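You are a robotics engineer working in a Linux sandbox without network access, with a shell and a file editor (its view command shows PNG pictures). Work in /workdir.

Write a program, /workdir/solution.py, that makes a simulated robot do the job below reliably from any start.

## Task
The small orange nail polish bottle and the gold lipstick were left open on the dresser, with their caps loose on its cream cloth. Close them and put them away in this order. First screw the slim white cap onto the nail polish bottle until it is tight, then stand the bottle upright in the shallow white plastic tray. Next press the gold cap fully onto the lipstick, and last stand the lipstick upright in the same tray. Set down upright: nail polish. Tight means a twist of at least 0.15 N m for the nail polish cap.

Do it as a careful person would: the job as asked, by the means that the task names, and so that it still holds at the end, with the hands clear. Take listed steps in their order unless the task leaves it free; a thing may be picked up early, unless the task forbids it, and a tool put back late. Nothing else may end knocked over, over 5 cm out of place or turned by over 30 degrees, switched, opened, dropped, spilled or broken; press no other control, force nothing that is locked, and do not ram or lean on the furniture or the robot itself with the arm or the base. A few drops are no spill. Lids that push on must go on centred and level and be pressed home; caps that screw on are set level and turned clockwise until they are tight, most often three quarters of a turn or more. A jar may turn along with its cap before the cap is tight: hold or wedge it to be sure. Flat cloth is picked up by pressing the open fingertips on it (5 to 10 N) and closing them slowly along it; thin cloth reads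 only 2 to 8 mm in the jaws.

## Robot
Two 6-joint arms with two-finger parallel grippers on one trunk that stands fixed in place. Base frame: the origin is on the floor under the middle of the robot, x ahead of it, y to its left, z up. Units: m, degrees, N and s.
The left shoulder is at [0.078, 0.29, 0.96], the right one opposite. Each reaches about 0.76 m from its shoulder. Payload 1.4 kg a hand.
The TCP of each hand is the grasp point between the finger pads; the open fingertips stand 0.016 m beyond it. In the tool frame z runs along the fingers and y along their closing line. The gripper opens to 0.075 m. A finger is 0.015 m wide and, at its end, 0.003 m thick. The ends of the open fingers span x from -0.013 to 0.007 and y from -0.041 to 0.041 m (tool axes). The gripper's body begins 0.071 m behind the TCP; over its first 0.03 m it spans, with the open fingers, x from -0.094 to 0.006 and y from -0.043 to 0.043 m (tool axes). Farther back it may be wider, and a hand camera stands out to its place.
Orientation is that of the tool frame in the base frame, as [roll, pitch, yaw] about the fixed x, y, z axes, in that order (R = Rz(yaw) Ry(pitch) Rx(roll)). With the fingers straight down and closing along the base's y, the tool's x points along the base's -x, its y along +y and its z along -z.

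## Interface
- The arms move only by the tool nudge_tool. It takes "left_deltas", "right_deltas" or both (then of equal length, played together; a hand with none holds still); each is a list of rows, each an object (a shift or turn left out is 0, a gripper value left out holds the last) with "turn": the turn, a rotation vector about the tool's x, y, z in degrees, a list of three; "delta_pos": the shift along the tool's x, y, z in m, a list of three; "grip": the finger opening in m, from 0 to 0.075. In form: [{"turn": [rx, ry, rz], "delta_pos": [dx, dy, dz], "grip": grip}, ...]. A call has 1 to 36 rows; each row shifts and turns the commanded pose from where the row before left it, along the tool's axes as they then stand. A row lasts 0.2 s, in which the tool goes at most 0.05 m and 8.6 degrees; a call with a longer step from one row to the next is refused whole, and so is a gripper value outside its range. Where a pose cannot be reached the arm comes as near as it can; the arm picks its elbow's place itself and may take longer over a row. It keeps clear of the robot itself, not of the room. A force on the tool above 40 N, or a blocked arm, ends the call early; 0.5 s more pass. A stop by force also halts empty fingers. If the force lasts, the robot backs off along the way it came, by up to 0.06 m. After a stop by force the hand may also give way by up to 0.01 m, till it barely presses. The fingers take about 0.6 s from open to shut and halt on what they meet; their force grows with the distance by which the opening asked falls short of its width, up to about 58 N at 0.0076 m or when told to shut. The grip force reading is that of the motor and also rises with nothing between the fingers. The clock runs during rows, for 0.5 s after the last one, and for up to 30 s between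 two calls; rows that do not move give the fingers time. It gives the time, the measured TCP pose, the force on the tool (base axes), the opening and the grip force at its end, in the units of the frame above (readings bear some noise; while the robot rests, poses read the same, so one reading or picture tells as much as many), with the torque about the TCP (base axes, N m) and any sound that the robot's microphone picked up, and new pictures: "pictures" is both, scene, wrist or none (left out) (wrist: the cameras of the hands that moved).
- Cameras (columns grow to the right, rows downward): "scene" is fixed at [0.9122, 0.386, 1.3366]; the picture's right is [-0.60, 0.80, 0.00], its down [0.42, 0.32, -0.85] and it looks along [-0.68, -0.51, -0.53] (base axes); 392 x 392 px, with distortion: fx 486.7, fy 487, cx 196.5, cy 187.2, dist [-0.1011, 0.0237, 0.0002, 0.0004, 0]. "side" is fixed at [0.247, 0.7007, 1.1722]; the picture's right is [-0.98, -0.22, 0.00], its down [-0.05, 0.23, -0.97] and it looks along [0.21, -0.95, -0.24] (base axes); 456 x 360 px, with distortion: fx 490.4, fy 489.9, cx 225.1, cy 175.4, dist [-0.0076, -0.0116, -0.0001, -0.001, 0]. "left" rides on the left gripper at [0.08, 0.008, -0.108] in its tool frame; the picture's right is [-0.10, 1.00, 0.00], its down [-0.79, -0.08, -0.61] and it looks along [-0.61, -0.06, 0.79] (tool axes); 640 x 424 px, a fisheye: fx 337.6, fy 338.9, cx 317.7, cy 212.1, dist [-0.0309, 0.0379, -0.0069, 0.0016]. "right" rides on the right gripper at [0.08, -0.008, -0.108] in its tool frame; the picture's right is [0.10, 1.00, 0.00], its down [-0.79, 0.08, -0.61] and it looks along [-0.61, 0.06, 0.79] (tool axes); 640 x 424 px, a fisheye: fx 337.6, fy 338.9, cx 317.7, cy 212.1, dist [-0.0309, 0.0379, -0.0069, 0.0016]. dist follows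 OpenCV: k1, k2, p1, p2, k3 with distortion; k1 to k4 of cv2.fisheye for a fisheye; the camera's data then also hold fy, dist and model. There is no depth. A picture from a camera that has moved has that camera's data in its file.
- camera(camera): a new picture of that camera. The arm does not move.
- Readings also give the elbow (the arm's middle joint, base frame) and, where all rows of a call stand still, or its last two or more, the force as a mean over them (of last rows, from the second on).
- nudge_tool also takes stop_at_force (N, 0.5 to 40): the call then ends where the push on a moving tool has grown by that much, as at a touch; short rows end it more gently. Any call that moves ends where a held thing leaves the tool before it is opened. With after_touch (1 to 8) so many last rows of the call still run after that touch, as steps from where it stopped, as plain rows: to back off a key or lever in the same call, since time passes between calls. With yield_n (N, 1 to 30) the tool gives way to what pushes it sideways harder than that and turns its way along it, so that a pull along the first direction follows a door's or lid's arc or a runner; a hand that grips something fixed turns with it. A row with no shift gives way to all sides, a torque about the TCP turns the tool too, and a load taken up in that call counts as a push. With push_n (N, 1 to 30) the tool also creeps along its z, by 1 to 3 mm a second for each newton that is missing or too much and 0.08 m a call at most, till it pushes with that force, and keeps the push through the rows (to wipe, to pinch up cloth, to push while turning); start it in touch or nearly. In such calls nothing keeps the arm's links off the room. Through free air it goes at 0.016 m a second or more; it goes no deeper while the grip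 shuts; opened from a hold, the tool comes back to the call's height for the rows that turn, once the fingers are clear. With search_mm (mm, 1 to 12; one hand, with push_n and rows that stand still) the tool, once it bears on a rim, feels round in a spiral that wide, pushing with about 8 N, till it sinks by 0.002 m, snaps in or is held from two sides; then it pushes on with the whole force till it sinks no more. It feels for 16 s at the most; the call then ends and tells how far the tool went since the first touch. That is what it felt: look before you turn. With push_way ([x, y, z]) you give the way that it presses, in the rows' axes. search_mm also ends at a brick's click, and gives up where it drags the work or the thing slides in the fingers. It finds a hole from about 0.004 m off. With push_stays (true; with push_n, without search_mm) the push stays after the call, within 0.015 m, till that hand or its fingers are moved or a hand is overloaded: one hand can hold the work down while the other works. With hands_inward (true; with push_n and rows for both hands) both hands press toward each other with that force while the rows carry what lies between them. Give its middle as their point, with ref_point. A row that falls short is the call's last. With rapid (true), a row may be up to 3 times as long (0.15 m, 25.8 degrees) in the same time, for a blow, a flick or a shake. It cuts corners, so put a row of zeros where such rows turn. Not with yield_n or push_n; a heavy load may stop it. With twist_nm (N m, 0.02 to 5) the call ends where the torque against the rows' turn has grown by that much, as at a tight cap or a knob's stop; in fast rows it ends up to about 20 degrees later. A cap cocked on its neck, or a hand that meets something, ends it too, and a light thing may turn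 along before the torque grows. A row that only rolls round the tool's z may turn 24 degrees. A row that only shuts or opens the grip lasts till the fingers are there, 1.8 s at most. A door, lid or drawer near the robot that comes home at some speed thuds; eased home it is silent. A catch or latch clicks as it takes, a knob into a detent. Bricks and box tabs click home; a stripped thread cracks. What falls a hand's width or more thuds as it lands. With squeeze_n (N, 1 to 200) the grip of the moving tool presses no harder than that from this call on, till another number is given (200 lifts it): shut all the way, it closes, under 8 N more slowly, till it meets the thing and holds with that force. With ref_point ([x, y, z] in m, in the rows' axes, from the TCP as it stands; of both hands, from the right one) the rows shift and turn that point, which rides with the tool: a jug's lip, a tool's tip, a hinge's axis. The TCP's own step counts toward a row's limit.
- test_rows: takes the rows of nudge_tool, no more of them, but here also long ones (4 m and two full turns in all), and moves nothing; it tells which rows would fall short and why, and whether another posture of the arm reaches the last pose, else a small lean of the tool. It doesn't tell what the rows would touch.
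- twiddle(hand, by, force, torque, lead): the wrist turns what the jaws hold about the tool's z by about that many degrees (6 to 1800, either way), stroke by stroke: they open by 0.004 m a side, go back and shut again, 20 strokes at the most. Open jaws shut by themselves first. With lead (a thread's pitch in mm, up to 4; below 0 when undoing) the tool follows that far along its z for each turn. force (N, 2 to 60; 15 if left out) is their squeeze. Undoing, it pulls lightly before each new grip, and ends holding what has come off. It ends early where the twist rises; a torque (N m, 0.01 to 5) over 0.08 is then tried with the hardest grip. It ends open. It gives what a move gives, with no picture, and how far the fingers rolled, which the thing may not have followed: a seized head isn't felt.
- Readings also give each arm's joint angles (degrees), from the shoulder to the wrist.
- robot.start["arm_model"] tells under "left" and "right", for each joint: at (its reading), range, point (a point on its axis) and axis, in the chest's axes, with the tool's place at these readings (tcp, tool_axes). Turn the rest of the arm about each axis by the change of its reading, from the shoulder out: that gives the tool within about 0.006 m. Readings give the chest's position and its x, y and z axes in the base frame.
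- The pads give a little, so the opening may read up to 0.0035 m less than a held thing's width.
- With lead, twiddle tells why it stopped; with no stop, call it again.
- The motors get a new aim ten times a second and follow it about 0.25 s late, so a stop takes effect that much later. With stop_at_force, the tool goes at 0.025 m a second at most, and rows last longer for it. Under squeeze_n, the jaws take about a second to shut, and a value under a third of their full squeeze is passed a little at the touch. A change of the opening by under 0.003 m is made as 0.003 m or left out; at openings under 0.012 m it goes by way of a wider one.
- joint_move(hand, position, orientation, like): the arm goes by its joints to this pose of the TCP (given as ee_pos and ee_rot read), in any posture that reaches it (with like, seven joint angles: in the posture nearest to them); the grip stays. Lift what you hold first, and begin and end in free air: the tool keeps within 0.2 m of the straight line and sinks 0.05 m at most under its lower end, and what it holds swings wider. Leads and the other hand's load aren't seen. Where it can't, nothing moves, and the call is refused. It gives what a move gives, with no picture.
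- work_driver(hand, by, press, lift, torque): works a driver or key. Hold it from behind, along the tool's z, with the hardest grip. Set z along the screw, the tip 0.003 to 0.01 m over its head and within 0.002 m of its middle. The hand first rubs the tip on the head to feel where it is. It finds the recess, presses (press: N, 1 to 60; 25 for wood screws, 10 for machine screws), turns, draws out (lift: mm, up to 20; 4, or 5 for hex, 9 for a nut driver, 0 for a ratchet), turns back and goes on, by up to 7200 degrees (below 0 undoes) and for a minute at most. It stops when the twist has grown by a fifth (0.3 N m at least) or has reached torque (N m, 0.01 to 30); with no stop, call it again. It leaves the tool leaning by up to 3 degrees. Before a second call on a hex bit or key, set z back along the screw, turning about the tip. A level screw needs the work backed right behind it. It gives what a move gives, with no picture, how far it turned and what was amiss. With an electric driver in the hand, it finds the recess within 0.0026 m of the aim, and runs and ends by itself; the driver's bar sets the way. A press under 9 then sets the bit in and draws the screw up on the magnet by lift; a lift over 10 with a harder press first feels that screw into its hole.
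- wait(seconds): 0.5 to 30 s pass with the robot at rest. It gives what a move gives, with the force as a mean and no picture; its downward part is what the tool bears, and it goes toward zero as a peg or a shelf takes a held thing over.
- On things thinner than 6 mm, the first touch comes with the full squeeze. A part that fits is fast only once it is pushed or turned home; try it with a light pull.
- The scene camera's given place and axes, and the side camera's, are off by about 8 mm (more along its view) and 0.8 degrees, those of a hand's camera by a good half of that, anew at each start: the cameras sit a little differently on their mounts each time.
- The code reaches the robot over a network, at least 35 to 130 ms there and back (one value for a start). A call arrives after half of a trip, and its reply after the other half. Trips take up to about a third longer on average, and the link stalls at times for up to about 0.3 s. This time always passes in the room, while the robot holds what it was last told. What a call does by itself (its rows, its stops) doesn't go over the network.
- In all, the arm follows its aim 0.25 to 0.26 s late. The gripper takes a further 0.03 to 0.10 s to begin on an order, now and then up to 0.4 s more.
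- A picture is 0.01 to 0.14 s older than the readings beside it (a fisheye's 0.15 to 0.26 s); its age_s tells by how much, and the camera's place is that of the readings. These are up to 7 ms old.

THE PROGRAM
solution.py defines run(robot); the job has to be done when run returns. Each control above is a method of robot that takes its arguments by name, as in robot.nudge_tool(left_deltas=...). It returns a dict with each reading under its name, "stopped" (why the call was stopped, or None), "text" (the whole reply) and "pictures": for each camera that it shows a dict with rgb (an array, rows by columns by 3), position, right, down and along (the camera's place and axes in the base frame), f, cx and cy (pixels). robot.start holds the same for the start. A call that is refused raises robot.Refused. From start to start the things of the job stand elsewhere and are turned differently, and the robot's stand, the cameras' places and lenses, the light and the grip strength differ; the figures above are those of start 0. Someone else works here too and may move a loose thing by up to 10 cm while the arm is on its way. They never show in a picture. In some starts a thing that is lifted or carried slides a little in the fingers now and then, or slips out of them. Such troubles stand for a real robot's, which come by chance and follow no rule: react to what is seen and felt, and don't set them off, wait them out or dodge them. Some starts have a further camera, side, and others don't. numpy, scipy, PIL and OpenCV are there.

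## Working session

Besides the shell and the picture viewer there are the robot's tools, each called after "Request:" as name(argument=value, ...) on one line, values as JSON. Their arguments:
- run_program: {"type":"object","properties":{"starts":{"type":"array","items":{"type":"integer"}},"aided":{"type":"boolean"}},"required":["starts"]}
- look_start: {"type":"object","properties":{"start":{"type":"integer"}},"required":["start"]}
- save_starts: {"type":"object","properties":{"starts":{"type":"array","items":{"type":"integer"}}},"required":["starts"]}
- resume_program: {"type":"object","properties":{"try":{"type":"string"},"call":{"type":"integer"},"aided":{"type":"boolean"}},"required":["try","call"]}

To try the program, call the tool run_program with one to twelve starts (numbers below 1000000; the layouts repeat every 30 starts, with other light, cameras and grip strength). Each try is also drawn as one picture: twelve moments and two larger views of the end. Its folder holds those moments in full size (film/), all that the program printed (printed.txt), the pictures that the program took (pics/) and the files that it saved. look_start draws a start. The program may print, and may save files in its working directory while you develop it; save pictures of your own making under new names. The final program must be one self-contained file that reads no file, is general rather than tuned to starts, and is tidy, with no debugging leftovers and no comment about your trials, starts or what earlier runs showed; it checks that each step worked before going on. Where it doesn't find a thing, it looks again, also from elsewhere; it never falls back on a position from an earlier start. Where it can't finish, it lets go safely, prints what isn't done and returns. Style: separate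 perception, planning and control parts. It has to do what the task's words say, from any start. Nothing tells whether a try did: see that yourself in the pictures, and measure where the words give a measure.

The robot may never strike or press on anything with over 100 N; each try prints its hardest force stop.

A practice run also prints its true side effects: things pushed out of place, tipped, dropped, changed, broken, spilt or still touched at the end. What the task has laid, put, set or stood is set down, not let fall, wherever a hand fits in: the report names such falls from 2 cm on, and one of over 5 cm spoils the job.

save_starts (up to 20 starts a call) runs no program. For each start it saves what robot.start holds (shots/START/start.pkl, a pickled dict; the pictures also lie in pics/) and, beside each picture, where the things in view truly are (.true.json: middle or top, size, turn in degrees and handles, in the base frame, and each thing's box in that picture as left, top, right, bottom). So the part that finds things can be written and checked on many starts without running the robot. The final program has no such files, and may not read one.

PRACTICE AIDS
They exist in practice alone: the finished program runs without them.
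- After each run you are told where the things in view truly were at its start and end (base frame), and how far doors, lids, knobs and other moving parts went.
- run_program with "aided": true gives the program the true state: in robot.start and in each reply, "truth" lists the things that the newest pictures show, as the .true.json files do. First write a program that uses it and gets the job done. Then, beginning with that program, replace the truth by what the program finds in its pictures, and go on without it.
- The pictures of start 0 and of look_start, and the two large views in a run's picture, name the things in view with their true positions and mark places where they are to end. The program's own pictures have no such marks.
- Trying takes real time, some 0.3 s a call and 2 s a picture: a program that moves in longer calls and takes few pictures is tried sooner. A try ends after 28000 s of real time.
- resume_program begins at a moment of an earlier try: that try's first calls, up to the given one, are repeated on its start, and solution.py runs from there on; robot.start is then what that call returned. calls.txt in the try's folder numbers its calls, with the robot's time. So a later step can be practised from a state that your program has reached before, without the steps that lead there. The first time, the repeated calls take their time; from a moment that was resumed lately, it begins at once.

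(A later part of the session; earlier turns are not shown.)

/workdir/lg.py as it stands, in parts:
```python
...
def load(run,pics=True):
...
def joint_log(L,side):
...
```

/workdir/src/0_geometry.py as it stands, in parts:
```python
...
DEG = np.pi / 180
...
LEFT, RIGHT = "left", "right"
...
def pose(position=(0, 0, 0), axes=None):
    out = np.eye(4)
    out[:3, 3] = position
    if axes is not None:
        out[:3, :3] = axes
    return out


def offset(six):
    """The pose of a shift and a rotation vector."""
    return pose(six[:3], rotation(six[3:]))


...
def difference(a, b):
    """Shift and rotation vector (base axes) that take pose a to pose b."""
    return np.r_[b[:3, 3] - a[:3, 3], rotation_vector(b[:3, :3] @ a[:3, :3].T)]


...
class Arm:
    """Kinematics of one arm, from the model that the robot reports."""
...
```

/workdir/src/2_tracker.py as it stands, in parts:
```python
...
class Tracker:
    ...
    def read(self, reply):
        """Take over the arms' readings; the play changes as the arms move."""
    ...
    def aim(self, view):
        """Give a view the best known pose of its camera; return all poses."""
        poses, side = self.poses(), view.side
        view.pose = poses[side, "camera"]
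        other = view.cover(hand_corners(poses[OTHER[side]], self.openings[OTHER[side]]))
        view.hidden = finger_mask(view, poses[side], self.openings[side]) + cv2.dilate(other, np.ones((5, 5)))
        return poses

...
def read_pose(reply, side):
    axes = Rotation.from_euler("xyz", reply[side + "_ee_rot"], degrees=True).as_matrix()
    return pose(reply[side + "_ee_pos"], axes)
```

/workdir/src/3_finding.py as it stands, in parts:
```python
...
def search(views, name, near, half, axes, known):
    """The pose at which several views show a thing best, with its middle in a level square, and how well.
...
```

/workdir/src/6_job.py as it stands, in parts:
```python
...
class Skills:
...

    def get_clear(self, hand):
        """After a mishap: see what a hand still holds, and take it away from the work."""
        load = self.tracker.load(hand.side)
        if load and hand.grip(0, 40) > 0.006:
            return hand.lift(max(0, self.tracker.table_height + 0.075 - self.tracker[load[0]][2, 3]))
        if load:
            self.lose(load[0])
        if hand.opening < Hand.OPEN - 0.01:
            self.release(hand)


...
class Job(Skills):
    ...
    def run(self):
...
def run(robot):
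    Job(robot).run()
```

Request:
run_program(starts=[0,104,128,129,130,132,135,137,138,139], aided=true)

```text
start 0: the program ran to its end; ended at 419 s after 283 calls; force stops 0; side effects: none; picture: runs/027_start0/film.png
truly, at the start (base frame, m): nail polish middle [0.498, 0.042, 0.824], turned 34.0 degrees; pod tray top [0.376, -0.111, 0.806], turned -146.0 degrees; lipstick middle [0.57, -0.04, 0.835], turned -131.0 degrees; pod tray middle [0.376, -0.111, 0.819], turned -146.0 degrees; music box winding key middle [0.403, -0.202, 0.842], turned to -0.0 degrees (shut 0.0, open 360.0); music box swan middle [0.474, -0.236, 0.915], turned to 0.1 degrees (shut 0.0, open 360.0); music box middle [0.476, -0.238, 0.835], turned -117.0 degrees; nail polish cap middle [0.604, 0.122, 0.818], turned -47.0 degrees; lipstick cap middle [0.672, 0.049, 0.824], turned -47.0 degrees; silk flower basket middle [0.598, -0.247, 0.961], turned -47.0 degrees
truly, at the end (base frame, m): nail polish middle [0.347, -0.134, 0.828], turned 32.0 degrees; pod tray top [0.376, -0.111, 0.806], turned -146.0 degrees; lipstick middle [0.403, -0.094, 0.839], turned -146.0 degrees; nail polish cap middle [0.347, -0.134, 0.859], turned 26.0 degrees; music box winding key middle [0.403, -0.202, 0.842], turned to 0.0 degrees (shut 0.0, open 360.0); music box swan middle [0.474, -0.236, 0.915], turned to 0.1 degrees (shut 0.0, open 360.0); lipstick cap middle [0.403, -0.094, 0.855], turned -73.0 degrees; pod tray middle [0.376, -0.111, 0.819], turned -146.0 degrees; music box middle [0.476, -0.238, 0.835], turned -117.0 degrees; silk flower basket middle [0.598, -0.247, 0.961], turned -47.0 degrees
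truly, parts that move: music box winding key turns from 0 (shut) to 360 (open) degrees: -0 at the start, -0 to -0 on the way, 0 at the end; music box swan turns from 0 (shut) to 360 (open) degrees: 0.1 at the start, 0.1 to 0.1 on the way, 0.1 at the end; dresser lamp knob turns from 0 (shut) to 90 (open) degrees: 0 at the start, 0 to 0 on the way, 0 at the end; dresser top right drawer slides from 0 (shut) to 349 (open) mm: 0 at the start, 0 to 0 on the way, 0 at the end; dresser top left drawer slides from 0 (shut) to 349 (open) mm: 0 at the start, 0 to 0 on the way, 0 at the end
Done.
calls 283 cpu 35

start 104: the program ran to its end; ended at 397 s after 245 calls; force stops 0; side effects: none; picture: runs/027_start104/film.png
truly, at the start (base frame, m): nail polish middle [0.54, -0.01, 0.824], turned 135.0 degrees; pod tray top [0.412, -0.126, 0.806], turned 44.0 degrees; lipstick middle [0.597, -0.089, 0.835], turned -46.0 degrees; music box winding key middle [0.418, -0.23, 0.842], turned to -0.0 degrees (shut 0.0, open 360.0); music box swan middle [0.489, -0.264, 0.915], turned to 0.1 degrees (shut 0.0, open 360.0); pod tray middle [0.412, -0.126, 0.819], turned 44.0 degrees; music box middle [0.49, -0.266, 0.835], turned -116.0 degrees; silk flower basket middle [0.613, -0.274, 0.961], turned -46.0 degrees; nail polish cap middle [0.616, 0.095, 0.818], turned -46.0 degrees
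truly, at the end (base frame, m): nail polish middle [0.386, -0.151, 0.828], turned 129.0 degrees; pod tray top [0.412, -0.127, 0.806], turned 44.0 degrees; lipstick middle [0.42, -0.086, 0.839], turned -57.0 degrees; nail polish cap middle [0.386, -0.151, 0.859], turned 25.0 degrees; music box winding key middle [0.418, -0.23, 0.842], turned to 0.0 degrees (shut 0.0, open 360.0); music box swan middle [0.489, -0.264, 0.915], turned to 0.1 degrees (shut 0.0, open 360.0); lipstick cap middle [0.42, -0.086, 0.855], turned -69.0 degrees; pod tray middle [0.412, -0.127, 0.819], turned 44.0 degrees; music box middle [0.49, -0.266, 0.835], turned -116.0 degrees; silk flower basket middle [0.613, -0.274, 0.961], turned -46.0 degrees
truly, parts that move: music box winding key turns from 0 (shut) to 360 (open) degrees: -0 at the start, -0 to -0 on the way, 0 at the end; music box swan turns from 0 (shut) to 360 (open) degrees: 0.1 at the start, 0.1 to 0.1 on the way, 0.1 at the end; dresser lamp knob turns from 0 (shut) to 90 (open) degrees: 0 at the start, 0 to 0 on the way, 0 at the end; dresser top right drawer slides from 0 (shut) to 349 (open) mm: 0 at the start, 0 to 0 on the way, 0 at the end; dresser top left drawer slides from 0 (shut) to 349 (open) mm: 0 at the start, 0 to 0 on the way, 0 at the end
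Trying to stand the lipstick in the tray: the left hand finds no way to bring the lipstick to its place
Trying to stand the nail polish in the tray: the left hand finds no way to take the nail polish bottle
Trying to stand the nail polish in the tray: the left hand finds no way to take the nail polish bottle
Trying to stand the nail polish in the tray: the left hand finds no way to take the nail polish bottle
Trying to stand the nail polish in the tray: the left hand finds no way to take the nail polish bottle
Trying to stand the nail polish in the tray: the left hand finds no way to take the nail polish bottle
Trying to stand the nail polish in the tray: the left hand finds no way to take the nail polish bottle
Trying to stand the nail polish in the tray: the left hand finds no way to take the nail polish bottle
Not done: stand the nail polish in the tray; stand the lipstick in the tray.
calls 245 cpu 56

start 128: the program ran to its end; ended at 355 s after 243 calls; force stops 0; side effects: none; picture: runs/027_start128/film.png
truly, at the start (base frame, m): nail polish middle [0.525, 0.06, 0.824], turned -152.0 degrees; pod tray top [0.371, -0.064, 0.806], turned 40.0 degrees; lipstick middle [0.553, -0.025, 0.835], turned 119.0 degrees; music box winding key middle [0.398, -0.16, 0.842], turned to -0.0 degrees (shut 0.0, open 360.0); pod tray middle [0.371, -0.064, 0.819], turned 40.0 degrees; music box swan middle [0.467, -0.199, 0.915], turned to 0.1 degrees (shut 0.0, open 360.0); music box middle [0.468, -0.201, 0.835], turned -120.0 degrees; nail polish cap middle [0.618, 0.151, 0.818], turned -50.0 degrees; silk flower basket middle [0.59, -0.217, 0.961], turned -50.0 degrees
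truly, at the end (base frame, m): nail polish middle [0.343, -0.088, 0.828], turned -164.0 degrees; lipstick middle [0.401, -0.045, 0.839], turned 108.0 degrees; nail polish cap middle [0.343, -0.088, 0.859], turned 24.0 degrees; music box winding key middle [0.398, -0.16, 0.842], turned to 0.0 degrees (shut 0.0, open 360.0); music box swan middle [0.467, -0.199, 0.915], turned to 0.1 degrees (shut 0.0, open 360.0); lipstick cap middle [0.401, -0.045, 0.855], turned -90.0 degrees; pod tray middle [0.371, -0.064, 0.819], turned 40.0 degrees; music box middle [0.468, -0.201, 0.835], turned -120.0 degrees; silk flower basket middle [0.59, -0.217, 0.961], turned -50.0 degrees
truly, parts that move: music box winding key turns from 0 (shut) to 360 (open) degrees: -0 at the start, -0 to -0 on the way, 0 at the end; music box swan turns from 0 (shut) to 360 (open) degrees: 0.1 at the start, 0.1 to 0.1 on the way, 0.1 at the end; dresser lamp knob turns from 0 (shut) to 90 (open) degrees: 0 at the start, 0 to 0 on the way, 0 at the end; dresser top right drawer slides from 0 (shut) to 349 (open) mm: 0 at the start, 0 to 0 on the way, 0 at the end
Trying to stand the nail polish in the tray: the right arm is held back
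Done.
calls 243 cpu 37

start 129: the program ran to its end; ended at 315 s after 208 calls; force stops 0; side effects: nail polish tipped; nail polish is still touched; picture: runs/027_start129/film.png
truly, at the start (base frame, m): nail polish middle [0.49, 0.057, 0.824], turned 22.0 degrees; pod tray top [0.407, -0.062, 0.806], turned 50.0 degrees; lipstick middle [0.586, -0.004, 0.835], turned -40.0 degrees; music box winding key middle [0.424, -0.164, 0.842], turned to -0.0 degrees (shut 0.0, open 360.0); pod tray middle [0.407, -0.062, 0.819], turned 50.0 degrees; music box swan middle [0.499, -0.19, 0.915], turned to 0.1 degrees (shut 0.0, open 360.0); music box middle [0.5, -0.192, 0.835], turned -110.0 degrees; nail polish cap middle [0.584, 0.181, 0.818], turned -40.0 degrees; silk flower basket middle [0.623, -0.186, 0.961], turned -40.0 degrees
truly, at the end (base frame, m): nail polish middle [0.317, 0.207, 1.003], turned 69.0 degrees; pod tray top [0.407, -0.062, 0.806], turned 50.0 degrees; lipstick middle [0.586, -0.004, 0.835], turned -40.0 degrees; nail polish cap middle [0.344, 0.196, 1.011], turned 71.0 degrees; music box winding key middle [0.424, -0.165, 0.842], turned to 0.0 degrees (shut 0.0, open 360.0); music box swan middle [0.499, -0.19, 0.915], turned to 0.1 degrees (shut 0.0, open 360.0); pod tray middle [0.407, -0.062, 0.819], turned 50.0 degrees; music box middle [0.5, -0.192, 0.835], turned -110.0 degrees; silk flower basket middle [0.623, -0.186, 0.961], turned -40.0 degrees; lipstick cap middle [0.661, 0.116, 0.824], turned -40.0 degrees
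truly, parts that move: music box winding key turns from 0 (shut) to 360 (open) degrees: -0 at the start, -0 to -0 on the way, 0 at the end; music box swan turns from 0 (shut) to 360 (open) degrees: 0.1 at the start, 0.1 to 0.1 on the way, 0.1 at the end; dresser lamp knob turns from 0 (shut) to 90 (open) degrees: 0 at the start, 0 to 0 on the way, 0 at the end; dresser top right drawer slides from 0 (shut) to 349 (open) mm: 0 at the start, 0 to 0 on the way, 0 at the end; dresser top left drawer slides from 0 (shut) to 349 (open) mm: 0 at the start, 0 to 0 on the way, 0 at the end
Trying to screw the white cap tight: the left arm is held back
Trying to stand the nail polish in the tray: the left hand has met something
Trying to get clear: the left hand has met something
Trying to stand the nail polish in the tray: the right hand cannot reach [ 0.35 -0.09  1.01]
Trying to get clear: the right arm is held back
Trying to get clear: the left hand has met something
Trying to stand the nail polish in the tray: the right hand cannot reach [ 0.35 -0.09  1.01]
Trying to get clear: the right arm is held back
Trying to get clear: the left hand has met something
Trying to stand the nail polish in the tray: the right hand cannot reach [ 0.35 -0.09  1.01]
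Trying to get clear: the right arm is held back
Trying to get clear: the left hand has met something
Trying to stand the nail polish in the tray: the right hand cannot reach [ 0.35 -0.09  1.01]
Trying to get clear: the right arm is held back
Trying to get clear: the left hand has met something
Trying to stand the nail polish in the tray: the right hand cannot reach [ 0.35 -0.09  1.01]
Trying to get clear: the right arm is held back
Trying to get clear: the left hand has met something
Trying to stand the nail polish in the tray: the right hand cannot reach [ 0.36 -0.1   1.01]
Trying to get clear: the right arm is held back
Trying to get clear: the left hand has met something
Trying to let go: the left hand has met something
Trying to draw back: the left hand has met something
Not done: stand the nail polish in the tray; set the gold cap on the lipstick; press the gold cap home; stand the lipstick in the tray.
calls 208 cpu 31

start 130: the program ran to its end; ended at 269 s after 184 calls; force stops 0; side effects: none; picture: runs/027_start130/film.png
truly, at the start (base frame, m): nail polish middle [0.493, 0.047, 0.824], turned 39.0 degrees; pod tray top [0.4, -0.107, 0.806], turned 50.0 degrees; lipstick middle [0.556, -0.039, 0.835], turned -54.0 degrees; music box winding key middle [0.417, -0.209, 0.842], turned to -0.0 degrees (shut 0.0, open 360.0); pod tray middle [0.4, -0.107, 0.819], turned 50.0 degrees; music box swan middle [0.492, -0.235, 0.915], turned to 0.1 degrees (shut 0.0, open 360.0); music box middle [0.493, -0.237, 0.835], turned -110.0 degrees; nail polish cap middle [0.576, 0.136, 0.818], turned -40.0 degrees; silk flower basket middle [0.616, -0.23, 0.961], turned -40.0 degrees; lipstick cap middle [0.653, 0.072, 0.824], turned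 -40.0 degrees
truly, at the end (base frame, m): nail polish middle [0.582, 0.123, 0.824], turned 89.0 degrees; pod tray top [0.4, -0.107, 0.806], turned 50.0 degrees; lipstick middle [0.556, -0.039, 0.835], turned -54.0 degrees; music box winding key middle [0.417, -0.209, 0.842], turned to -0.0 degrees (shut 0.0, open 360.0); music box swan middle [0.492, -0.235, 0.915], turned to 0.1 degrees (shut 0.0, open 360.0); pod tray middle [0.4, -0.107, 0.819], turned 50.0 degrees; music box middle [0.493, -0.237, 0.835], turned -110.0 degrees; nail polish cap middle [0.582, 0.123, 0.855], turned 94.0 degrees; silk flower basket middle [0.616, -0.23, 0.961], turned -40.0 degrees; lipstick cap middle [0.653, 0.072, 0.824], turned -40.0 degrees
truly, parts that move: music box winding key turns from 0 (shut) to 360 (open) degrees: -0 at the start, -0 to -0 on the way, -0 at the end; music box swan turns from 0 (shut) to 360 (open) degrees: 0.1 at the start, 0.1 to 0.1 on the way, 0.1 at the end; dresser lamp knob turns from 0 (shut) to 90 (open) degrees: 0 at the start, 0 to 0 on the way, 0 at the end; dresser top right drawer slides from 0 (shut) to 349 (open) mm: 0 at the start, 0 to 0 on the way, 0 at the end; dresser top left drawer slides from 0 (shut) to 349 (open) mm: 0 at the start, 0 to 0 on the way, 0 at the end
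Trying to stand the nail polish in the tray: the right arm is held back
Trying to stand the nail polish in the tray: the right hand cannot reach [ 0.38 -0.09  0.99]
Trying to get clear: the right arm is held back
Trying to stand the nail polish in the tray: the right hand cannot reach [ 0.38 -0.09  0.99]
Trying to get clear: the right arm is held back
Trying to stand the nail polish in the tray: the right hand cannot reach [ 0.38 -0.09  0.99]
Trying to get clear: the right arm is held back
Trying to stand the nail polish in the tray: the right hand cannot reach [ 0.38 -0.09  0.99]
Trying to get clear: the right arm is held back
Trying to stand the nail polish in the tray: the right hand cannot reach [ 0.38 -0.09  0.99]
Trying to get clear: the right arm is held back
Trying to stand the nail polish in the tray: the right hand cannot reach [ 0.38 -0.09  0.99]
Trying to get clear: the right arm is held back
Trying to stand the nail polish in the tray: the right hand cannot reach [ 0.38 -0.09  0.99]
Trying to get clear: the right arm is held back
Not done: stand the nail polish in the tray; set the gold cap on the lipstick; press the gold cap home; stand the lipstick in the tray.
calls 184 cpu 24

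start 132: the program ran to its end; ended at 340 s after 227 calls; force stops 0; side effects: none; picture: runs/027_start132/film.png
truly, at the start (base frame, m): nail polish middle [0.475, -0.058, 0.824], turned 153.0 degrees; pod tray top [0.384, -0.169, 0.806], turned 40.0 degrees; lipstick middle [0.571, -0.143, 0.835], turned -50.0 degrees; music box winding key middle [0.383, -0.272, 0.842], turned to -0.0 degrees (shut 0.0, open 360.0); pod tray middle [0.384, -0.169, 0.819], turned 40.0 degrees; music box swan middle [0.452, -0.311, 0.915], turned to 0.1 degrees (shut 0.0, open 360.0); music box middle [0.453, -0.313, 0.835], turned -120.0 degrees; silk flower basket middle [0.575, -0.329, 0.961], turned -50.0 degrees; nail polish cap middle [0.602, 0.039, 0.818], turned -50.0 degrees
truly, at the end (base frame, m): nail polish middle [0.356, -0.196, 0.828], turned 151.0 degrees; pod tray top [0.384, -0.169, 0.806], turned 40.0 degrees; lipstick middle [0.411, -0.146, 0.839], turned -63.0 degrees; nail polish cap middle [0.356, -0.196, 0.859], turned 29.0 degrees; music box winding key middle [0.383, -0.272, 0.842], turned to -0.0 degrees (shut 0.0, open 360.0); lipstick cap middle [0.411, -0.146, 0.855], turned -70.0 degrees; music box swan middle [0.452, -0.311, 0.915], turned to 0.1 degrees (shut 0.0, open 360.0); pod tray middle [0.384, -0.169, 0.819], turned 40.0 degrees; music box middle [0.453, -0.313, 0.835], turned -120.0 degrees; silk flower basket middle [0.575, -0.329, 0.961], turned -50.0 degrees
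truly, parts that move: music box winding key turns from 0 (shut) to 360 (open) degrees: -0 at the start, -0 to -0 on the way, -0 at the end; music box swan turns from 0 (shut) to 360 (open) degrees: 0.1 at the start, 0.1 to 0.1 on the way, 0.1 at the end; dresser lamp knob turns from 0 (shut) to 90 (open) degrees: 0 at the start, 0 to 0 on the way, 0 at the end; dresser top right drawer slides from 0 (shut) to 349 (open) mm: 0 at the start, 0 to 0 on the way, 0 at the end; dresser top left drawer slides from 0 (shut) to 349 (open) mm: 0 at the start, 0 to 0 on the way, 0 at the end
Done.
calls 227 cpu 31

start 135: the program ran to its end; ended at 389 s after 256 calls; force stops 0; side effects: none; picture: runs/027_start135/film.png
truly, at the start (base frame, m): nail polish middle [0.483, 0.072, 0.824], turned 8.0 degrees; pod tray top [0.423, -0.042, 0.806], turned 47.0 degrees; lipstick middle [0.605, 0.007, 0.835], turned -43.0 degrees; music box winding key middle [0.434, -0.145, 0.842], turned to -0.0 degrees (shut 0.0, open 360.0); pod tray middle [0.423, -0.042, 0.819], turned 47.0 degrees; music box swan middle [0.508, -0.175, 0.915], turned to 0.1 degrees (shut 0.0, open 360.0); music box middle [0.509, -0.177, 0.835], turned -113.0 degrees; silk flower basket middle [0.632, -0.177, 0.961], turned -43.0 degrees
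truly, at the end (base frame, m): nail polish middle [0.398, -0.073, 0.828], turned 14.0 degrees; pod tray top [0.423, -0.042, 0.806], turned 47.0 degrees; lipstick middle [0.445, -0.018, 0.839], turned -53.0 degrees; nail polish cap middle [0.398, -0.073, 0.859], turned 42.0 degrees; music box winding key middle [0.434, -0.145, 0.842], turned to 0.0 degrees (shut 0.0, open 360.0); music box swan middle [0.508, -0.175, 0.915], turned to 0.1 degrees (shut 0.0, open 360.0); lipstick cap middle [0.445, -0.018, 0.855], turned -90.0 degrees; pod tray middle [0.423, -0.042, 0.819], turned 47.0 degrees; music box middle [0.509, -0.177, 0.835], turned -113.0 degrees; silk flower basket middle [0.632, -0.177, 0.961], turned -43.0 degrees
truly, parts that move: music box winding key turns from 0 (shut) to 360 (open) degrees: -0 at the start, -0 to -0 on the way, 0 at the end; music box swan turns from 0 (shut) to 360 (open) degrees: 0.1 at the start, 0.1 to 0.1 on the way, 0.1 at the end; dresser lamp knob turns from 0 (shut) to 90 (open) degrees: 0 at the start, 0 to 0 on the way, 0 at the end; dresser top right drawer slides from 0 (shut) to 349 (open) mm: 0 at the start, 0 to 0 on the way, 0 at the end
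Trying to screw the white cap tight: the left hand has met something
Trying to get clear: the left hand has met something
Done.
calls 256 cpu 36

start 137: the program ran to its end; ended at 413 s after 289 calls; force stops 0; side effects: none; picture: runs/027_start137/film.png
truly, at the start (base frame, m): nail polish middle [0.452, -0.013, 0.824], turned 83.0 degrees; pod tray top [0.365, -0.112, 0.806], turned 39.0 degrees; lipstick middle [0.553, -0.09, 0.835], turned -51.0 degrees; music box swan middle [0.43, -0.256, 0.915], turned to 0.1 degrees (shut 0.0, open 360.0); music box winding key middle [0.362, -0.216, 0.842], turned to -0.0 degrees (shut 0.0, open 360.0); pod tray middle [0.365, -0.112, 0.819], turned 39.0 degrees; music box middle [0.431, -0.258, 0.835], turned -121.0 degrees; silk flower basket middle [0.553, -0.276, 0.961], turned -51.0 degrees; nail polish cap middle [0.586, 0.092, 0.818], turned -51.0 degrees; lipstick cap middle [0.649, 0.014, 0.824], turned -51.0 degrees; dresser lamp middle [0.73, -0.146, 1.031], turned -141.0 degrees
truly, at the end (base frame, m): nail polish middle [0.337, -0.135, 0.828], turned 71.0 degrees; pod tray top [0.365, -0.112, 0.806], turned 39.0 degrees; lipstick middle [0.392, -0.093, 0.839], turned -62.0 degrees; nail polish cap middle [0.337, -0.135, 0.859], turned 10.0 degrees; music box winding key middle [0.362, -0.216, 0.842], turned to -0.0 degrees (shut 0.0, open 360.0); lipstick cap middle [0.392, -0.093, 0.855], turned -74.0 degrees; music box swan middle [0.431, -0.256, 0.915], turned to 0.1 degrees (shut 0.0, open 360.0); pod tray middle [0.365, -0.112, 0.819], turned 39.0 degrees; music box middle [0.432, -0.258, 0.835], turned -121.0 degrees; silk flower basket middle [0.553, -0.276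, 0.961], turned -51.0 degrees
truly, parts that move: music box swan turns from 0 (shut) to 360 (open) degrees: 0.1 at the start, 0.1 to 0.1 on the way, 0.1 at the end; music box winding key turns from 0 (shut) to 360 (open) degrees: -0 at the start, -0 to -0 on the way, -0 at the end; dresser lamp knob turns from 0 (shut) to 90 (open) degrees: 0 at the start, 0 to 0 on the way, 0 at the end; dresser top right drawer slides from 0 (shut) to 349 (open) mm: 0 at the start, 0 to 0 on the way, 0 at the end
Done.
calls 289 cpu 38

start 138: the program ran to its end; ended at 440 s after 286 calls; force stops 0; side effects: nail polish tipped; nail polish/cap is still touched; picture: runs/027_start138/film.png
truly, at the start (base frame, m): nail polish middle [0.521, 0.032, 0.824], turned 122.0 degrees; pod tray top [0.406, -0.097, 0.806], turned 44.0 degrees; lipstick middle [0.551, -0.058, 0.835], turned -14.0 degrees; music box winding key middle [0.412, -0.2, 0.842], turned to -0.0 degrees (shut 0.0, open 360.0); music box swan middle [0.484, -0.234, 0.915], turned to 0.1 degrees (shut 0.0, open 360.0); pod tray middle [0.406, -0.097, 0.819], turned 44.0 degrees; music box middle [0.485, -0.236, 0.835], turned -116.0 degrees; silk flower basket middle [0.608, -0.243, 0.961], turned -46.0 degrees; nail polish cap middle [0.609, 0.125, 0.818], turned -46.0 degrees
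truly, at the end (base frame, m): nail polish middle [0.275, 0.216, 0.986], turned 131.0 degrees; pod tray top [0.405, -0.095, 0.806], turned 43.0 degrees; lipstick middle [0.425, -0.05, 0.839], turned -23.0 degrees; nail polish cap middle [0.295, 0.21, 1.01], turned 60.0 degrees; music box winding key middle [0.412, -0.2, 0.842], turned to 0.0 degrees (shut 0.0, open 360.0); music box swan middle [0.484, -0.234, 0.915], turned to 0.1 degrees (shut 0.0, open 360.0); pod tray middle [0.405, -0.095, 0.819], turned 43.0 degrees; lipstick cap middle [0.425, -0.05, 0.855], turned -68.0 degrees; music box middle [0.485, -0.236, 0.835], turned -116.0 degrees; silk flower basket middle [0.608, -0.243, 0.961], turned -46.0 degrees
truly, parts that move: music box winding key turns from 0 (shut) to 360 (open) degrees: -0 at the start, -0 to -0 on the way, 0 at the end; music box swan turns from 0 (shut) to 360 (open) degrees: 0.1 at the start, 0.1 to 0.1 on the way, 0.1 at the end; dresser lamp knob turns from 0 (shut) to 90 (open) degrees: 0 at the start, 0 to 0 on the way, 0 at the end; dresser top right drawer slides from 0 (shut) to 349 (open) mm: 0 at the start, 0 to 0 on the way, 0 at the end; dresser top left drawer slides from 0 (shut) to 349 (open) mm: 0 at the start, 0 to 0 on the way, 0 at the end
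Trying to stand the lipstick in the tray: cannot find the tray
Trying to stand the nail polish in the tray: the right arm is held back
Trying to get clear: the left arm is held back
Trying to stand the nail polish in the tray: the right arm is held back
Trying to get clear: the left arm is held back
Trying to stand the nail polish in the tray: the right hand has met something
Trying to stand the nail polish in the tray: the right hand has met something
Trying to stand the nail polish in the tray: the right hand has met something
Trying to stand the nail polish in the tray: the right hand has met something
Trying to stand the nail polish in the tray: the right hand has met something
Trying to let go: the left hand has met something
Trying to draw back: the left hand has met something
Trying to draw back: the right hand has met something
Not done: stand the nail polish in the tray; stand the lipstick in the tray.
calls 286 cpu 71

start 139: the program ran to its end; ended at 357 s after 238 calls; force stops 0; side effects: pod tray was pushed out of place; picture: runs/027_start139/film.png
truly, at the start (base frame, m): nail polish middle [0.472, 0.04, 0.824], turned -82.0 degrees; pod tray top [0.403, -0.075, 0.806], turned 43.0 degrees; lipstick middle [0.583, -0.015, 0.835], turned -55.0 degrees; music box winding key middle [0.408, -0.178, 0.842], turned to -0.0 degrees (shut 0.0, open 360.0); pod tray middle [0.403, -0.075, 0.819], turned 43.0 degrees; music box swan middle [0.479, -0.213, 0.915], turned to 0.1 degrees (shut 0.0, open 360.0); music box middle [0.48, -0.215, 0.835], turned -117.0 degrees; nail polish cap middle [0.609, 0.145, 0.818], turned -47.0 degrees; silk flower basket middle [0.603, -0.224, 0.961], turned -47.0 degrees; lipstick cap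 middle [0.677, 0.072, 0.824], turned -47.0 degrees
truly, at the end (base frame, m): nail polish middle [0.34, -0.145, 0.828], turned -75.0 degrees; pod tray top [0.363, -0.134, 0.806], turned 60.0 degrees; lipstick middle [0.379, -0.108, 0.839], turned -75.0 degrees; nail polish cap middle [0.34, -0.145, 0.859], turned 36.0 degrees; lipstick cap middle [0.379, -0.108, 0.855], turned -79.0 degrees; music box winding key middle [0.408, -0.178, 0.842], turned to 0.0 degrees (shut 0.0, open 360.0); pod tray middle [0.363, -0.134, 0.819], turned 60.0 degrees; music box swan middle [0.479, -0.213, 0.915], turned to 0.1 degrees (shut 0.0, open 360.0); music box middle [0.48, -0.215, 0.835], turned -117.0 degrees; silk flower basket middle [0.603, -0.224, 0.961], turned -47.0 degrees
truly, parts that move: music box winding key turns from 0 (shut) to 360 (open) degrees: -0 at the start, -0 to -0 on the way, 0 at the end; music box swan turns from 0 (shut) to 360 (open) degrees: 0.1 at the start, 0.1 to 0.1 on the way, 0.1 at the end; dresser lamp knob turns from 0 (shut) to 90 (open) degrees: 0 at the start, 0 to 0 on the way, 0 at the end; dresser top right drawer slides from 0 (shut) to 349 (open) mm: 0 at the start, 0 to 0 on the way, 0 at the end; dresser top left drawer slides from 0 (shut) to 349 (open) mm: 0 at the start, 0 to 0 on the way, 0 at the end
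Done.
calls 238 cpu 35
```

```bash
cd /workdir && cat > ft.py <<'E'
# usage: ft.py lines run... : trace before the first trouble
from lg import *
import re
for r in sys.argv[2:]:
    T=[l for l in open(f'runs/{r}/trace.txt').read().split('\n') if ' see ' not in l and 'twist' not in l]; k=next((i for i,l in enumerate(T) if 'get_clear' in l),None); print('##',r)
    if k is None: continue
    for l in T[k-int(sys.argv[1]):k]: print(re.sub(r" \['.*",'',l)[:140])
    n=int(T[k][1:T[k].index(']')]); L=load(r,False); e=[l for l in L if l[0]==n][0]; m=re.search(r'.*out of reach.*',e[3]['text'])
    for h in(LEFT,RIGHT):
        if h+'_deltas' in e[2]:
            J=[j for j in joint_log(L,h) if j['n']==n][0]; print(' ->',n,h,len(e[2][h+'_deltas']),m and m[0][58:],e[3][h+'_ee_pos'],'q',(J['q']/DEG).round(),'lead',((J['aims'][-1]-J['q'])/DEG).round(1),'F',J['F'][:3])
E
python3 ft.py 3 027_start128 027_start129 027_start130 027_start135
```

```text
## 027_start128
[118] r settle t175.8 (365 -44 917 az16 p7) err [-0.6 -0.5 -1.6] F[-1.5, -2.8, -1.0] w0.0304
[119] r grip t177.0 (366 -43 917 az16 p7)  F[0.0, 0.3, -0.2] w0.0146
[130] == stow_bottle cpu 20
 -> 131 right 1  row 1 (row 1: the arm can't take that pose from this posture; short by 0.0 m and 3.0 degrees) [0.3662, -0.0433, 0.9171] q [38. 32. 78. 64. 91. 26.] lead [-0.4  0.6 -0.6 -0.  -0.4  2.6] F [0.6 0.3 0.7]
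## 027_start129
[74]    plan l offer the cap (341 -77 876 az-26 p86) crowd 0.00 [11.9 18.5  1.2  6.4  4.4  2.9]
[75] r grip t126.9 (362 -15 914 az32 p46)  F[0.9, 0.1, -1.4] w0.0302
[76] r go t130.5 (318 -130 1015 az64 p20) err [ 3.3  1.  -1.4] F[-3.3, -1.5, -2.4] w0.0302
 -> 77 left 16 row 9 (row 9: joint 4 at its end (1 is at the shoulder); short by 0.009 m and 2.0 degrees) [0.4192, 0.0041, 0.9023] q [ 33.  31. 146. -87.  71.  -4.] lead [34.2  4.5 -6.9  1.3 59.9  4.9] F [ 1.7 -0.6 -0.8]
## 027_start130
[110] r settle t170.2 (374 -85 916 az62 p2) err [ 0.5 -0.5 -0.5] F[2.6, 1.9, 0.2] w0.0296
[111] r grip t171.5 (374 -85 916 az62 p2)  F[8.1, 5.5, 1.2] w0.0141
[130] == stow_bottle cpu 18
 -> 131 right 1  row 1 (row 1: the arm can't take that pose from this posture; short by 0.0 m and 3.0 degrees) [0.3731, -0.0898, 0.9153] q [ 35.  36.  73.  73.  89. -14.] lead [-0.5  0.6 -0.6 -0.5 -0.7  2.4] F [0.5 0.5 1.6]
## 027_start135
[44]    plan r look on (328 44 903 az13 p45) crowd 0.02 [13.4 19.   7.6  7.5  2.6 11.2  6.7  3.6  0.9]
[45] r go t84.0 (327 43 902 az13 p45) err [-0.7 -1.2 -0.5] F[-2.0, -4.7, -0.2] w0.0751
[46] l grip t84.9 (453 89 896 az-29 p42)  F[3.3, -2.0, -1.6] w0.047
 -> 47 left 19 None [0.4779, 0.1317, 0.8396] q [  1.  44. 110. -13.   5. -51.] lead [-0.3  0.7 -1.3  4.4 -0.6 -3.1] F [-1.1  0.7  1.3]
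```

```bash
cd /workdir && python3 - <<'E'
from lg import *
L=load('027_start129',False); print(Arm(L[0][3],LEFT).limits.T/DEG)
for n,name,kw,o in L:
    if 77<=n<=84 or name=='joint_move' and n<190: print(n,name[:5],[k[0] for k in kw if 'deltas' in k],kw.get('hand',''),np.array(o.get('left_joint angles',[])))
E
grep -A9 '== stow_bottle' runs/027_start129/trace.txt | grep -v ' see '| head -6 | cut -c1-140; python3 ft.py 7 027_start104 027_start138
```

```text
[[-148.  -88.    2.  -88.    2. -118.]
 [ 173.  118.  175.   88.  178.  118.]]
77 nudge ['l']  [ 33.1  30.9   0.  145.6 -86.8  70.7  -4.3]
78 nudge ['r']  [ 33.1  30.9   0.  145.6 -86.7  70.7  -4.3]
79 nudge ['r']  [ 33.1  30.9   0.  145.6 -86.7  70.7  -4.3]
80 nudge ['l']  [ 33.1  30.9   0.  145.7 -86.7  70.6  -4.3]
81 nudge ['l']  [ 33.1  25.4   0.  146.5 -83.3  70.6  -4.3]
82 joint [] left [ 33.1  25.5   0.  146.5 -83.2  70.6  -4.3]
83 nudge ['r']  [ 33.1  25.5   0.  146.5 -83.1  70.6  -4.3]
84 nudge ['r']  [ 33.1  25.5   0.  146.5 -83.1  70.6  -4.3]
[167] == stow_bottle cpu 26
[168] r grip t256.1 (356 -78 920 az34 p4)  F[1.7, 1.4, 0.3] w0.0295
[170] == get_clear cpu 26
[171] r grip t260.4 (355 -81 954 az34 p4)  F[1.8, 1.0, -0.7] w0.0517
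[172] == get_clear cpu 26
[173] l grip t263.1 (346 -71 868 az-26 p86)  F[-0.4, 0.9, 2.7] w0.0291
## 027_start104
[222]    plan l bring the lipstick to its place (437 -111 882 az-47 p53) crowd 0.00 [2.5 2.5 1.9 2.7 1.6 8.4]
[222]    plan r look on (292 -189 952 az26 p30) crowd 0.00 [ 6.7  5.9 17.5  2.7  4.4  7.7  1.6]
[223] r go t339.9 (293 -189 953 az25 p30) err [ 1.1 -0.7  1. ] F[2.3, 0.0, 1.5] w0.075
[224]    tray 1 0.72 [ 409. -133.  797.] ([0.412, -0.127, 0.819], 224)
[224]    plan l bring the lipstick to its place (438 -112 883 az-48 p53) crowd 0.00 [2.5 2.5 1.9 2.7 1.6 8.4 1.7]
[225] l go t345.0 (438 -112 911 az-47 p52) err [ 0.1 -0.8 -1.3] F[4.3, -4.1, -0.3] w0.0186
[227]    tray 1 0.62 [ 560. -287.  797.] ([0.412, -0.127, 0.819], 227)
## 027_start138
[216] r go t322.8 (350 -154 987 az-14 p30) err [-1.8  1.9 -6.3] F[-2.0, -3.1, -1.7] w0.0747
[217]    tray 2 0.43 [ 417. -110.  798.] ([0.406, -0.097, 0.819], 217)
[217]    plan l bring the lipstick to its place (546 -156 873 az-43 p52) crowd 12.48 [ 2.9  2.9  1.   1.8 -2.5 13.3]
[217]    plan r look on (352 -156 993 az-15 p30) crowd 0.59 [ 7.2  5.8  8.4 22.4  1.  10.2  0.2]
[217]    route 1 [ 6.9  5.4  8.3 21.6  1.   9.9  0.2]
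[218] r go t326.4 (353 -156 995 az-15 p30) err [1.4 0.3 1.4] F[-0.9, 0.6, -1.9] w0.0747
[219]    tray 2 0.44 [ 417. -111.  798.] ([0.406, -0.097, 0.819], 219)
```

```bash
cd /workdir && python3 - <<'E'
from lg import *
for r in('027_start139','027_start138'):
  L=load(r,False); p=None
  for n,name,kw,o in L:
    for t in o.get('truth') or []:
        if t['name']=='pod tray' and 'centre' in t:
            if p and np.linalg.norm(np.array(p[1])-t['centre'])>0.0015: print(r,p,n,t['centre'])
            p=(n,t['centre'])
E
grep -A22 '== screw' runs/027_start139/trace.txt | grep -v ' see '| head -17 | cut -c1-150; grep '  tray' runs/027_start139/trace.txt | head -2
```

```text
027_start139 (56, [0.403, -0.075, 0.819]) 57 [0.365, -0.13, 0.819]
027_start138 (253, [0.406, -0.097, 0.819]) 254 [0.405, -0.095, 0.819]
[42] == screw cpu 10
[42]    plan l hold the bottle (466 46 814 az-70 p85) crowd 0.15 [ 5.2  9.6  0.7  0.8  5.7 10.2]
[42]    plan r look on (352 -29 904 az30 p45) crowd 0.00 [ 6.9 10.9 17.4  6.7  2.4 11.1  3.9  4.6  1.1]
[43] r go t70.5 (353 -29 906 az30 p45) err [1.  0.5 2.4] F[1.2, 1.1, -0.4] w0.075
[44] l grip t71.5 (447 52 900 az-33 p43)  F[1.4, -1.8, -0.7] w0.0468
[45] l go t75.7 (450 93 833 az-70 p85) err [ 1.   0.7 -0.3] F[-1.1, -0.2, 1.9] w0.0468
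[48] l settle t78.9 (455 73 816 az-70 p85) err [-0.4 -0.2  0.1] F[-1.7, 1.6, 2.2] w0.0468
[50] l settle t81.7 (465 45 814 az-70 p85) err [-0.  -0.3  0.6] F[-2.5, 0.9, 2.3] w0.0468
[52] l grip t83.0 (466 45 813 az-70 p85)  F[-2.4, 2.0, 3.1] w0.0292
[54]    plan l offer the cap (379 -26 872 az-72 p82) crowd 0.00 [ 9.5 15.   0.9  5.1  4.4  7.5]
[55] r grip t88.4 (353 -29 908 az30 p45)  F[0.4, 0.6, -1.9] w0.03
[56] r go t91.3 (322 -45 1013 az18 p20) err [-0.8 -0.9  1.2] F[-3.7, -4.2, -4.1] w0.03
[57] l go t94.7 (380 -26 874 az-71 p82) err [0.8 0.  1.9] F[2.3, -1.1, -3.2] w0.0268
[59]    SLID? B right
[60] r settle t98.5 (377 -38 933 az18 p8) err [0.  0.2 0.3] F[-4.7, -3.0, -2.5] w0.03
[9]    tray 4 0.61 [402. -77. 796.] ([0.403, -0.075, 0.819], 9)
[164]    tray 1 0.73 [ 357. -139.  798.] ([0.362, -0.134, 0.819], 164)
```

```bash
cd /workdir && python3 - <<'E'
from lg import *
import re
for r,h,a,b in(('027_start129',LEFT,80,182),('027_start138',RIGHT,240,268)):
  L=load(r,False); aim=read_pose(L[0][3],h); arm=Arm(L[0][3],h)
  for n,name,kw,o in L[1:]:
    if name=='joint_move' and kw['hand']==h: aim=pose(kw['position'],Rotation.from_euler('xyz',kw['orientation'],degrees=True).as_matrix())
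    for w in kw.get(h+'_deltas',[]): aim=aim@offset(np.r_[w['delta_pos'],np.array(w['turn'])*DEG])
    m=re.search(r'.*out of reach.*',o['text'])
    if a<=n<=b and (h+'_deltas' in kw or name=='joint_move'):
        d=difference(read_pose(o,h),aim); print(n,name[:5],len(kw.get(h+'_deltas',[])),np.array(o[h+'_joint angles']),(d[:3]*1e3).round(),(d[3:]/DEG).round(1),o[h+'_ft_force'],o[h+'_torque'],m and m[0][65:110] or '')
    if m and h+'_deltas' in kw: aim=read_pose(o,h)
E
```

```text
80 nudge 1 [ 33.1  30.9   0.  145.7 -86.7  70.6  -4.3] [ 0. -0.  0.] [-0.  -0.   0.1] [1.7, -1.5, -3.1] [0.0, -0.02, -0.03] 
81 nudge 4 [ 33.1  25.4   0.  146.5 -83.3  70.6  -4.3] [ 0. -0. -4.] [ 0.4  0.9 -0.1] [1.0, -0.6, -3.7] [-0.03, -0.13, 0.0] 
82 joint 0 [ 33.1  25.5   0.  146.5 -83.2  70.6  -4.3] [ 0. -0.  1.] [-0.1 -0.3 -0. ] [0.0, -0.4, -0.1] [0.02, -0.01, 0.03] 
85 nudge 9 [ 67.1  34.8   0.  139.3 -84.2 130.1   0.4] [ 1. -3.  1.] [-1.  -0.3  0.3] [0.2, 1.9, 1.1] [-0.01, -0.03, -0.03] 
170 nudge 4 [ 67.1  36.1   0.  139.6 -86.7 129.6   1.1] [-0.  3. -1.] [-3.1 -0.9 -0.2] [-0.5, -0.7, 1.8] [0.12, 0.02, -0.01] 
173 nudge 1 [ 67.1  36.1   0.  139.6 -86.7 129.6   1.1] [-0.  3. -1.] [-3.1 -0.9 -0.2] [-0.4, 0.9, 2.7] [0.12, -0.01, 0.05] 
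174 nudge 4 [ 67.2  29.1   0.  139.3 -76.2 129.8   1.2] [0. 1. 7.] [-3.3 -1.5  0. ] [1.4, 0.3, -3.6] [-0.05, 0.0, -0.05] 
178 nudge 1 [ 67.2  29.1   0.  139.3 -76.2 129.8   1.2] [0. 1. 7.] [-3.3 -1.5 -0.1] [1.2, -0.4, -3.4] [-0.12, 0.01, -0.05] 
179 nudge 4 [ 67.2  27.2   0.  138.  -70.1 129.7   1.2] [0. 1. 9.] [-3.5 -1.5  0.2] [0.4, 1.5, -4.0] [-0.08, 0.0, -0.06] 
247 nudge 1 [ 32.3  -1.9   0.  103.9  54.9 111.5  39.4] [ 0. -1.  4.] [ 0.5 -0.4  0.2] [-0.6, 0.7, -1.6] [0.03, -0.01, -0.04] 
248 nudge 6 [ 32.7  11.4   0.   89.8  60.6 115.2  50.8] [1. 1. 0.] [-0.2 -0.1 -0.4] [-2.1, -2.9, -1.5] [-0.01, 0.01, 0.05] 
250 nudge 6 [ 32.1  -2.1   0.  108.3  48.6 112.   39.4] [-8. -4. -3.] [-0.5  1.5  0.6] [3.2, 3.3, 2.2] [-0.06, 0.03, -0.06] 
252 nudge 11 [ 35.8  18.3   0.   85.1  69.5 119.3  63.7] [ 54.  55. -20.] [  3.1  -3.7 -16.2] [-8.1, -8.8, 3.0] [0.23, -0.16, 0.12] (row 7: the arm would meet the other arm; sho
255 nudge 1 [ 36.1  18.6   0.   85.1  67.3 118.7  64.3] [-7. -8.  1.] [-1.8  1.4  0.2] [-6.0, -6.4, 2.3] [0.24, 0.01, 0.17] 
256 nudge 6 [ 36.2  18.7   0.   85.   67.4 118.8  64.4] [-27.  -3.  60.] [ 2.8 -2.4  9.6] [-6.0, -6.3, 2.3] [0.26, -0.01, 0.18] (row 1: the arm would meet the other arm; sho
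259 nudge 1 [ 36.2  18.7   0.   85.   67.4 118.8  64.3] [0. 0. 0.] [-0.1  0.  -0. ] [-6.5, -5.7, 2.7] [0.26, -0.01, 0.23] 
260 nudge 6 [ 37.    9.8   0.   86.8  65.2 118.3  57.5] [-19.  -2.  13.] [-0.2  2.9  3. ] [3.2, -0.7, 1.6] [0.04, 0.07, -0.08] 
264 nudge 1 [ 37.3   7.8   0.   86.3  65.3 117.9  57.4] [-17.  -4.  -1.] [-2.   4.6  2.4] [-1.8, -2.7, 3.6] [0.28, 0.0, 0.01] 
265 nudge 5 [ 37.4   8.3   0.   86.2  64.4 118.   57.1] [-19.  -6.  -9.] [-3.1  6.2  2.1] [-4.0, -4.5, 4.4] [0.35, -0.07, 0.04] 
```

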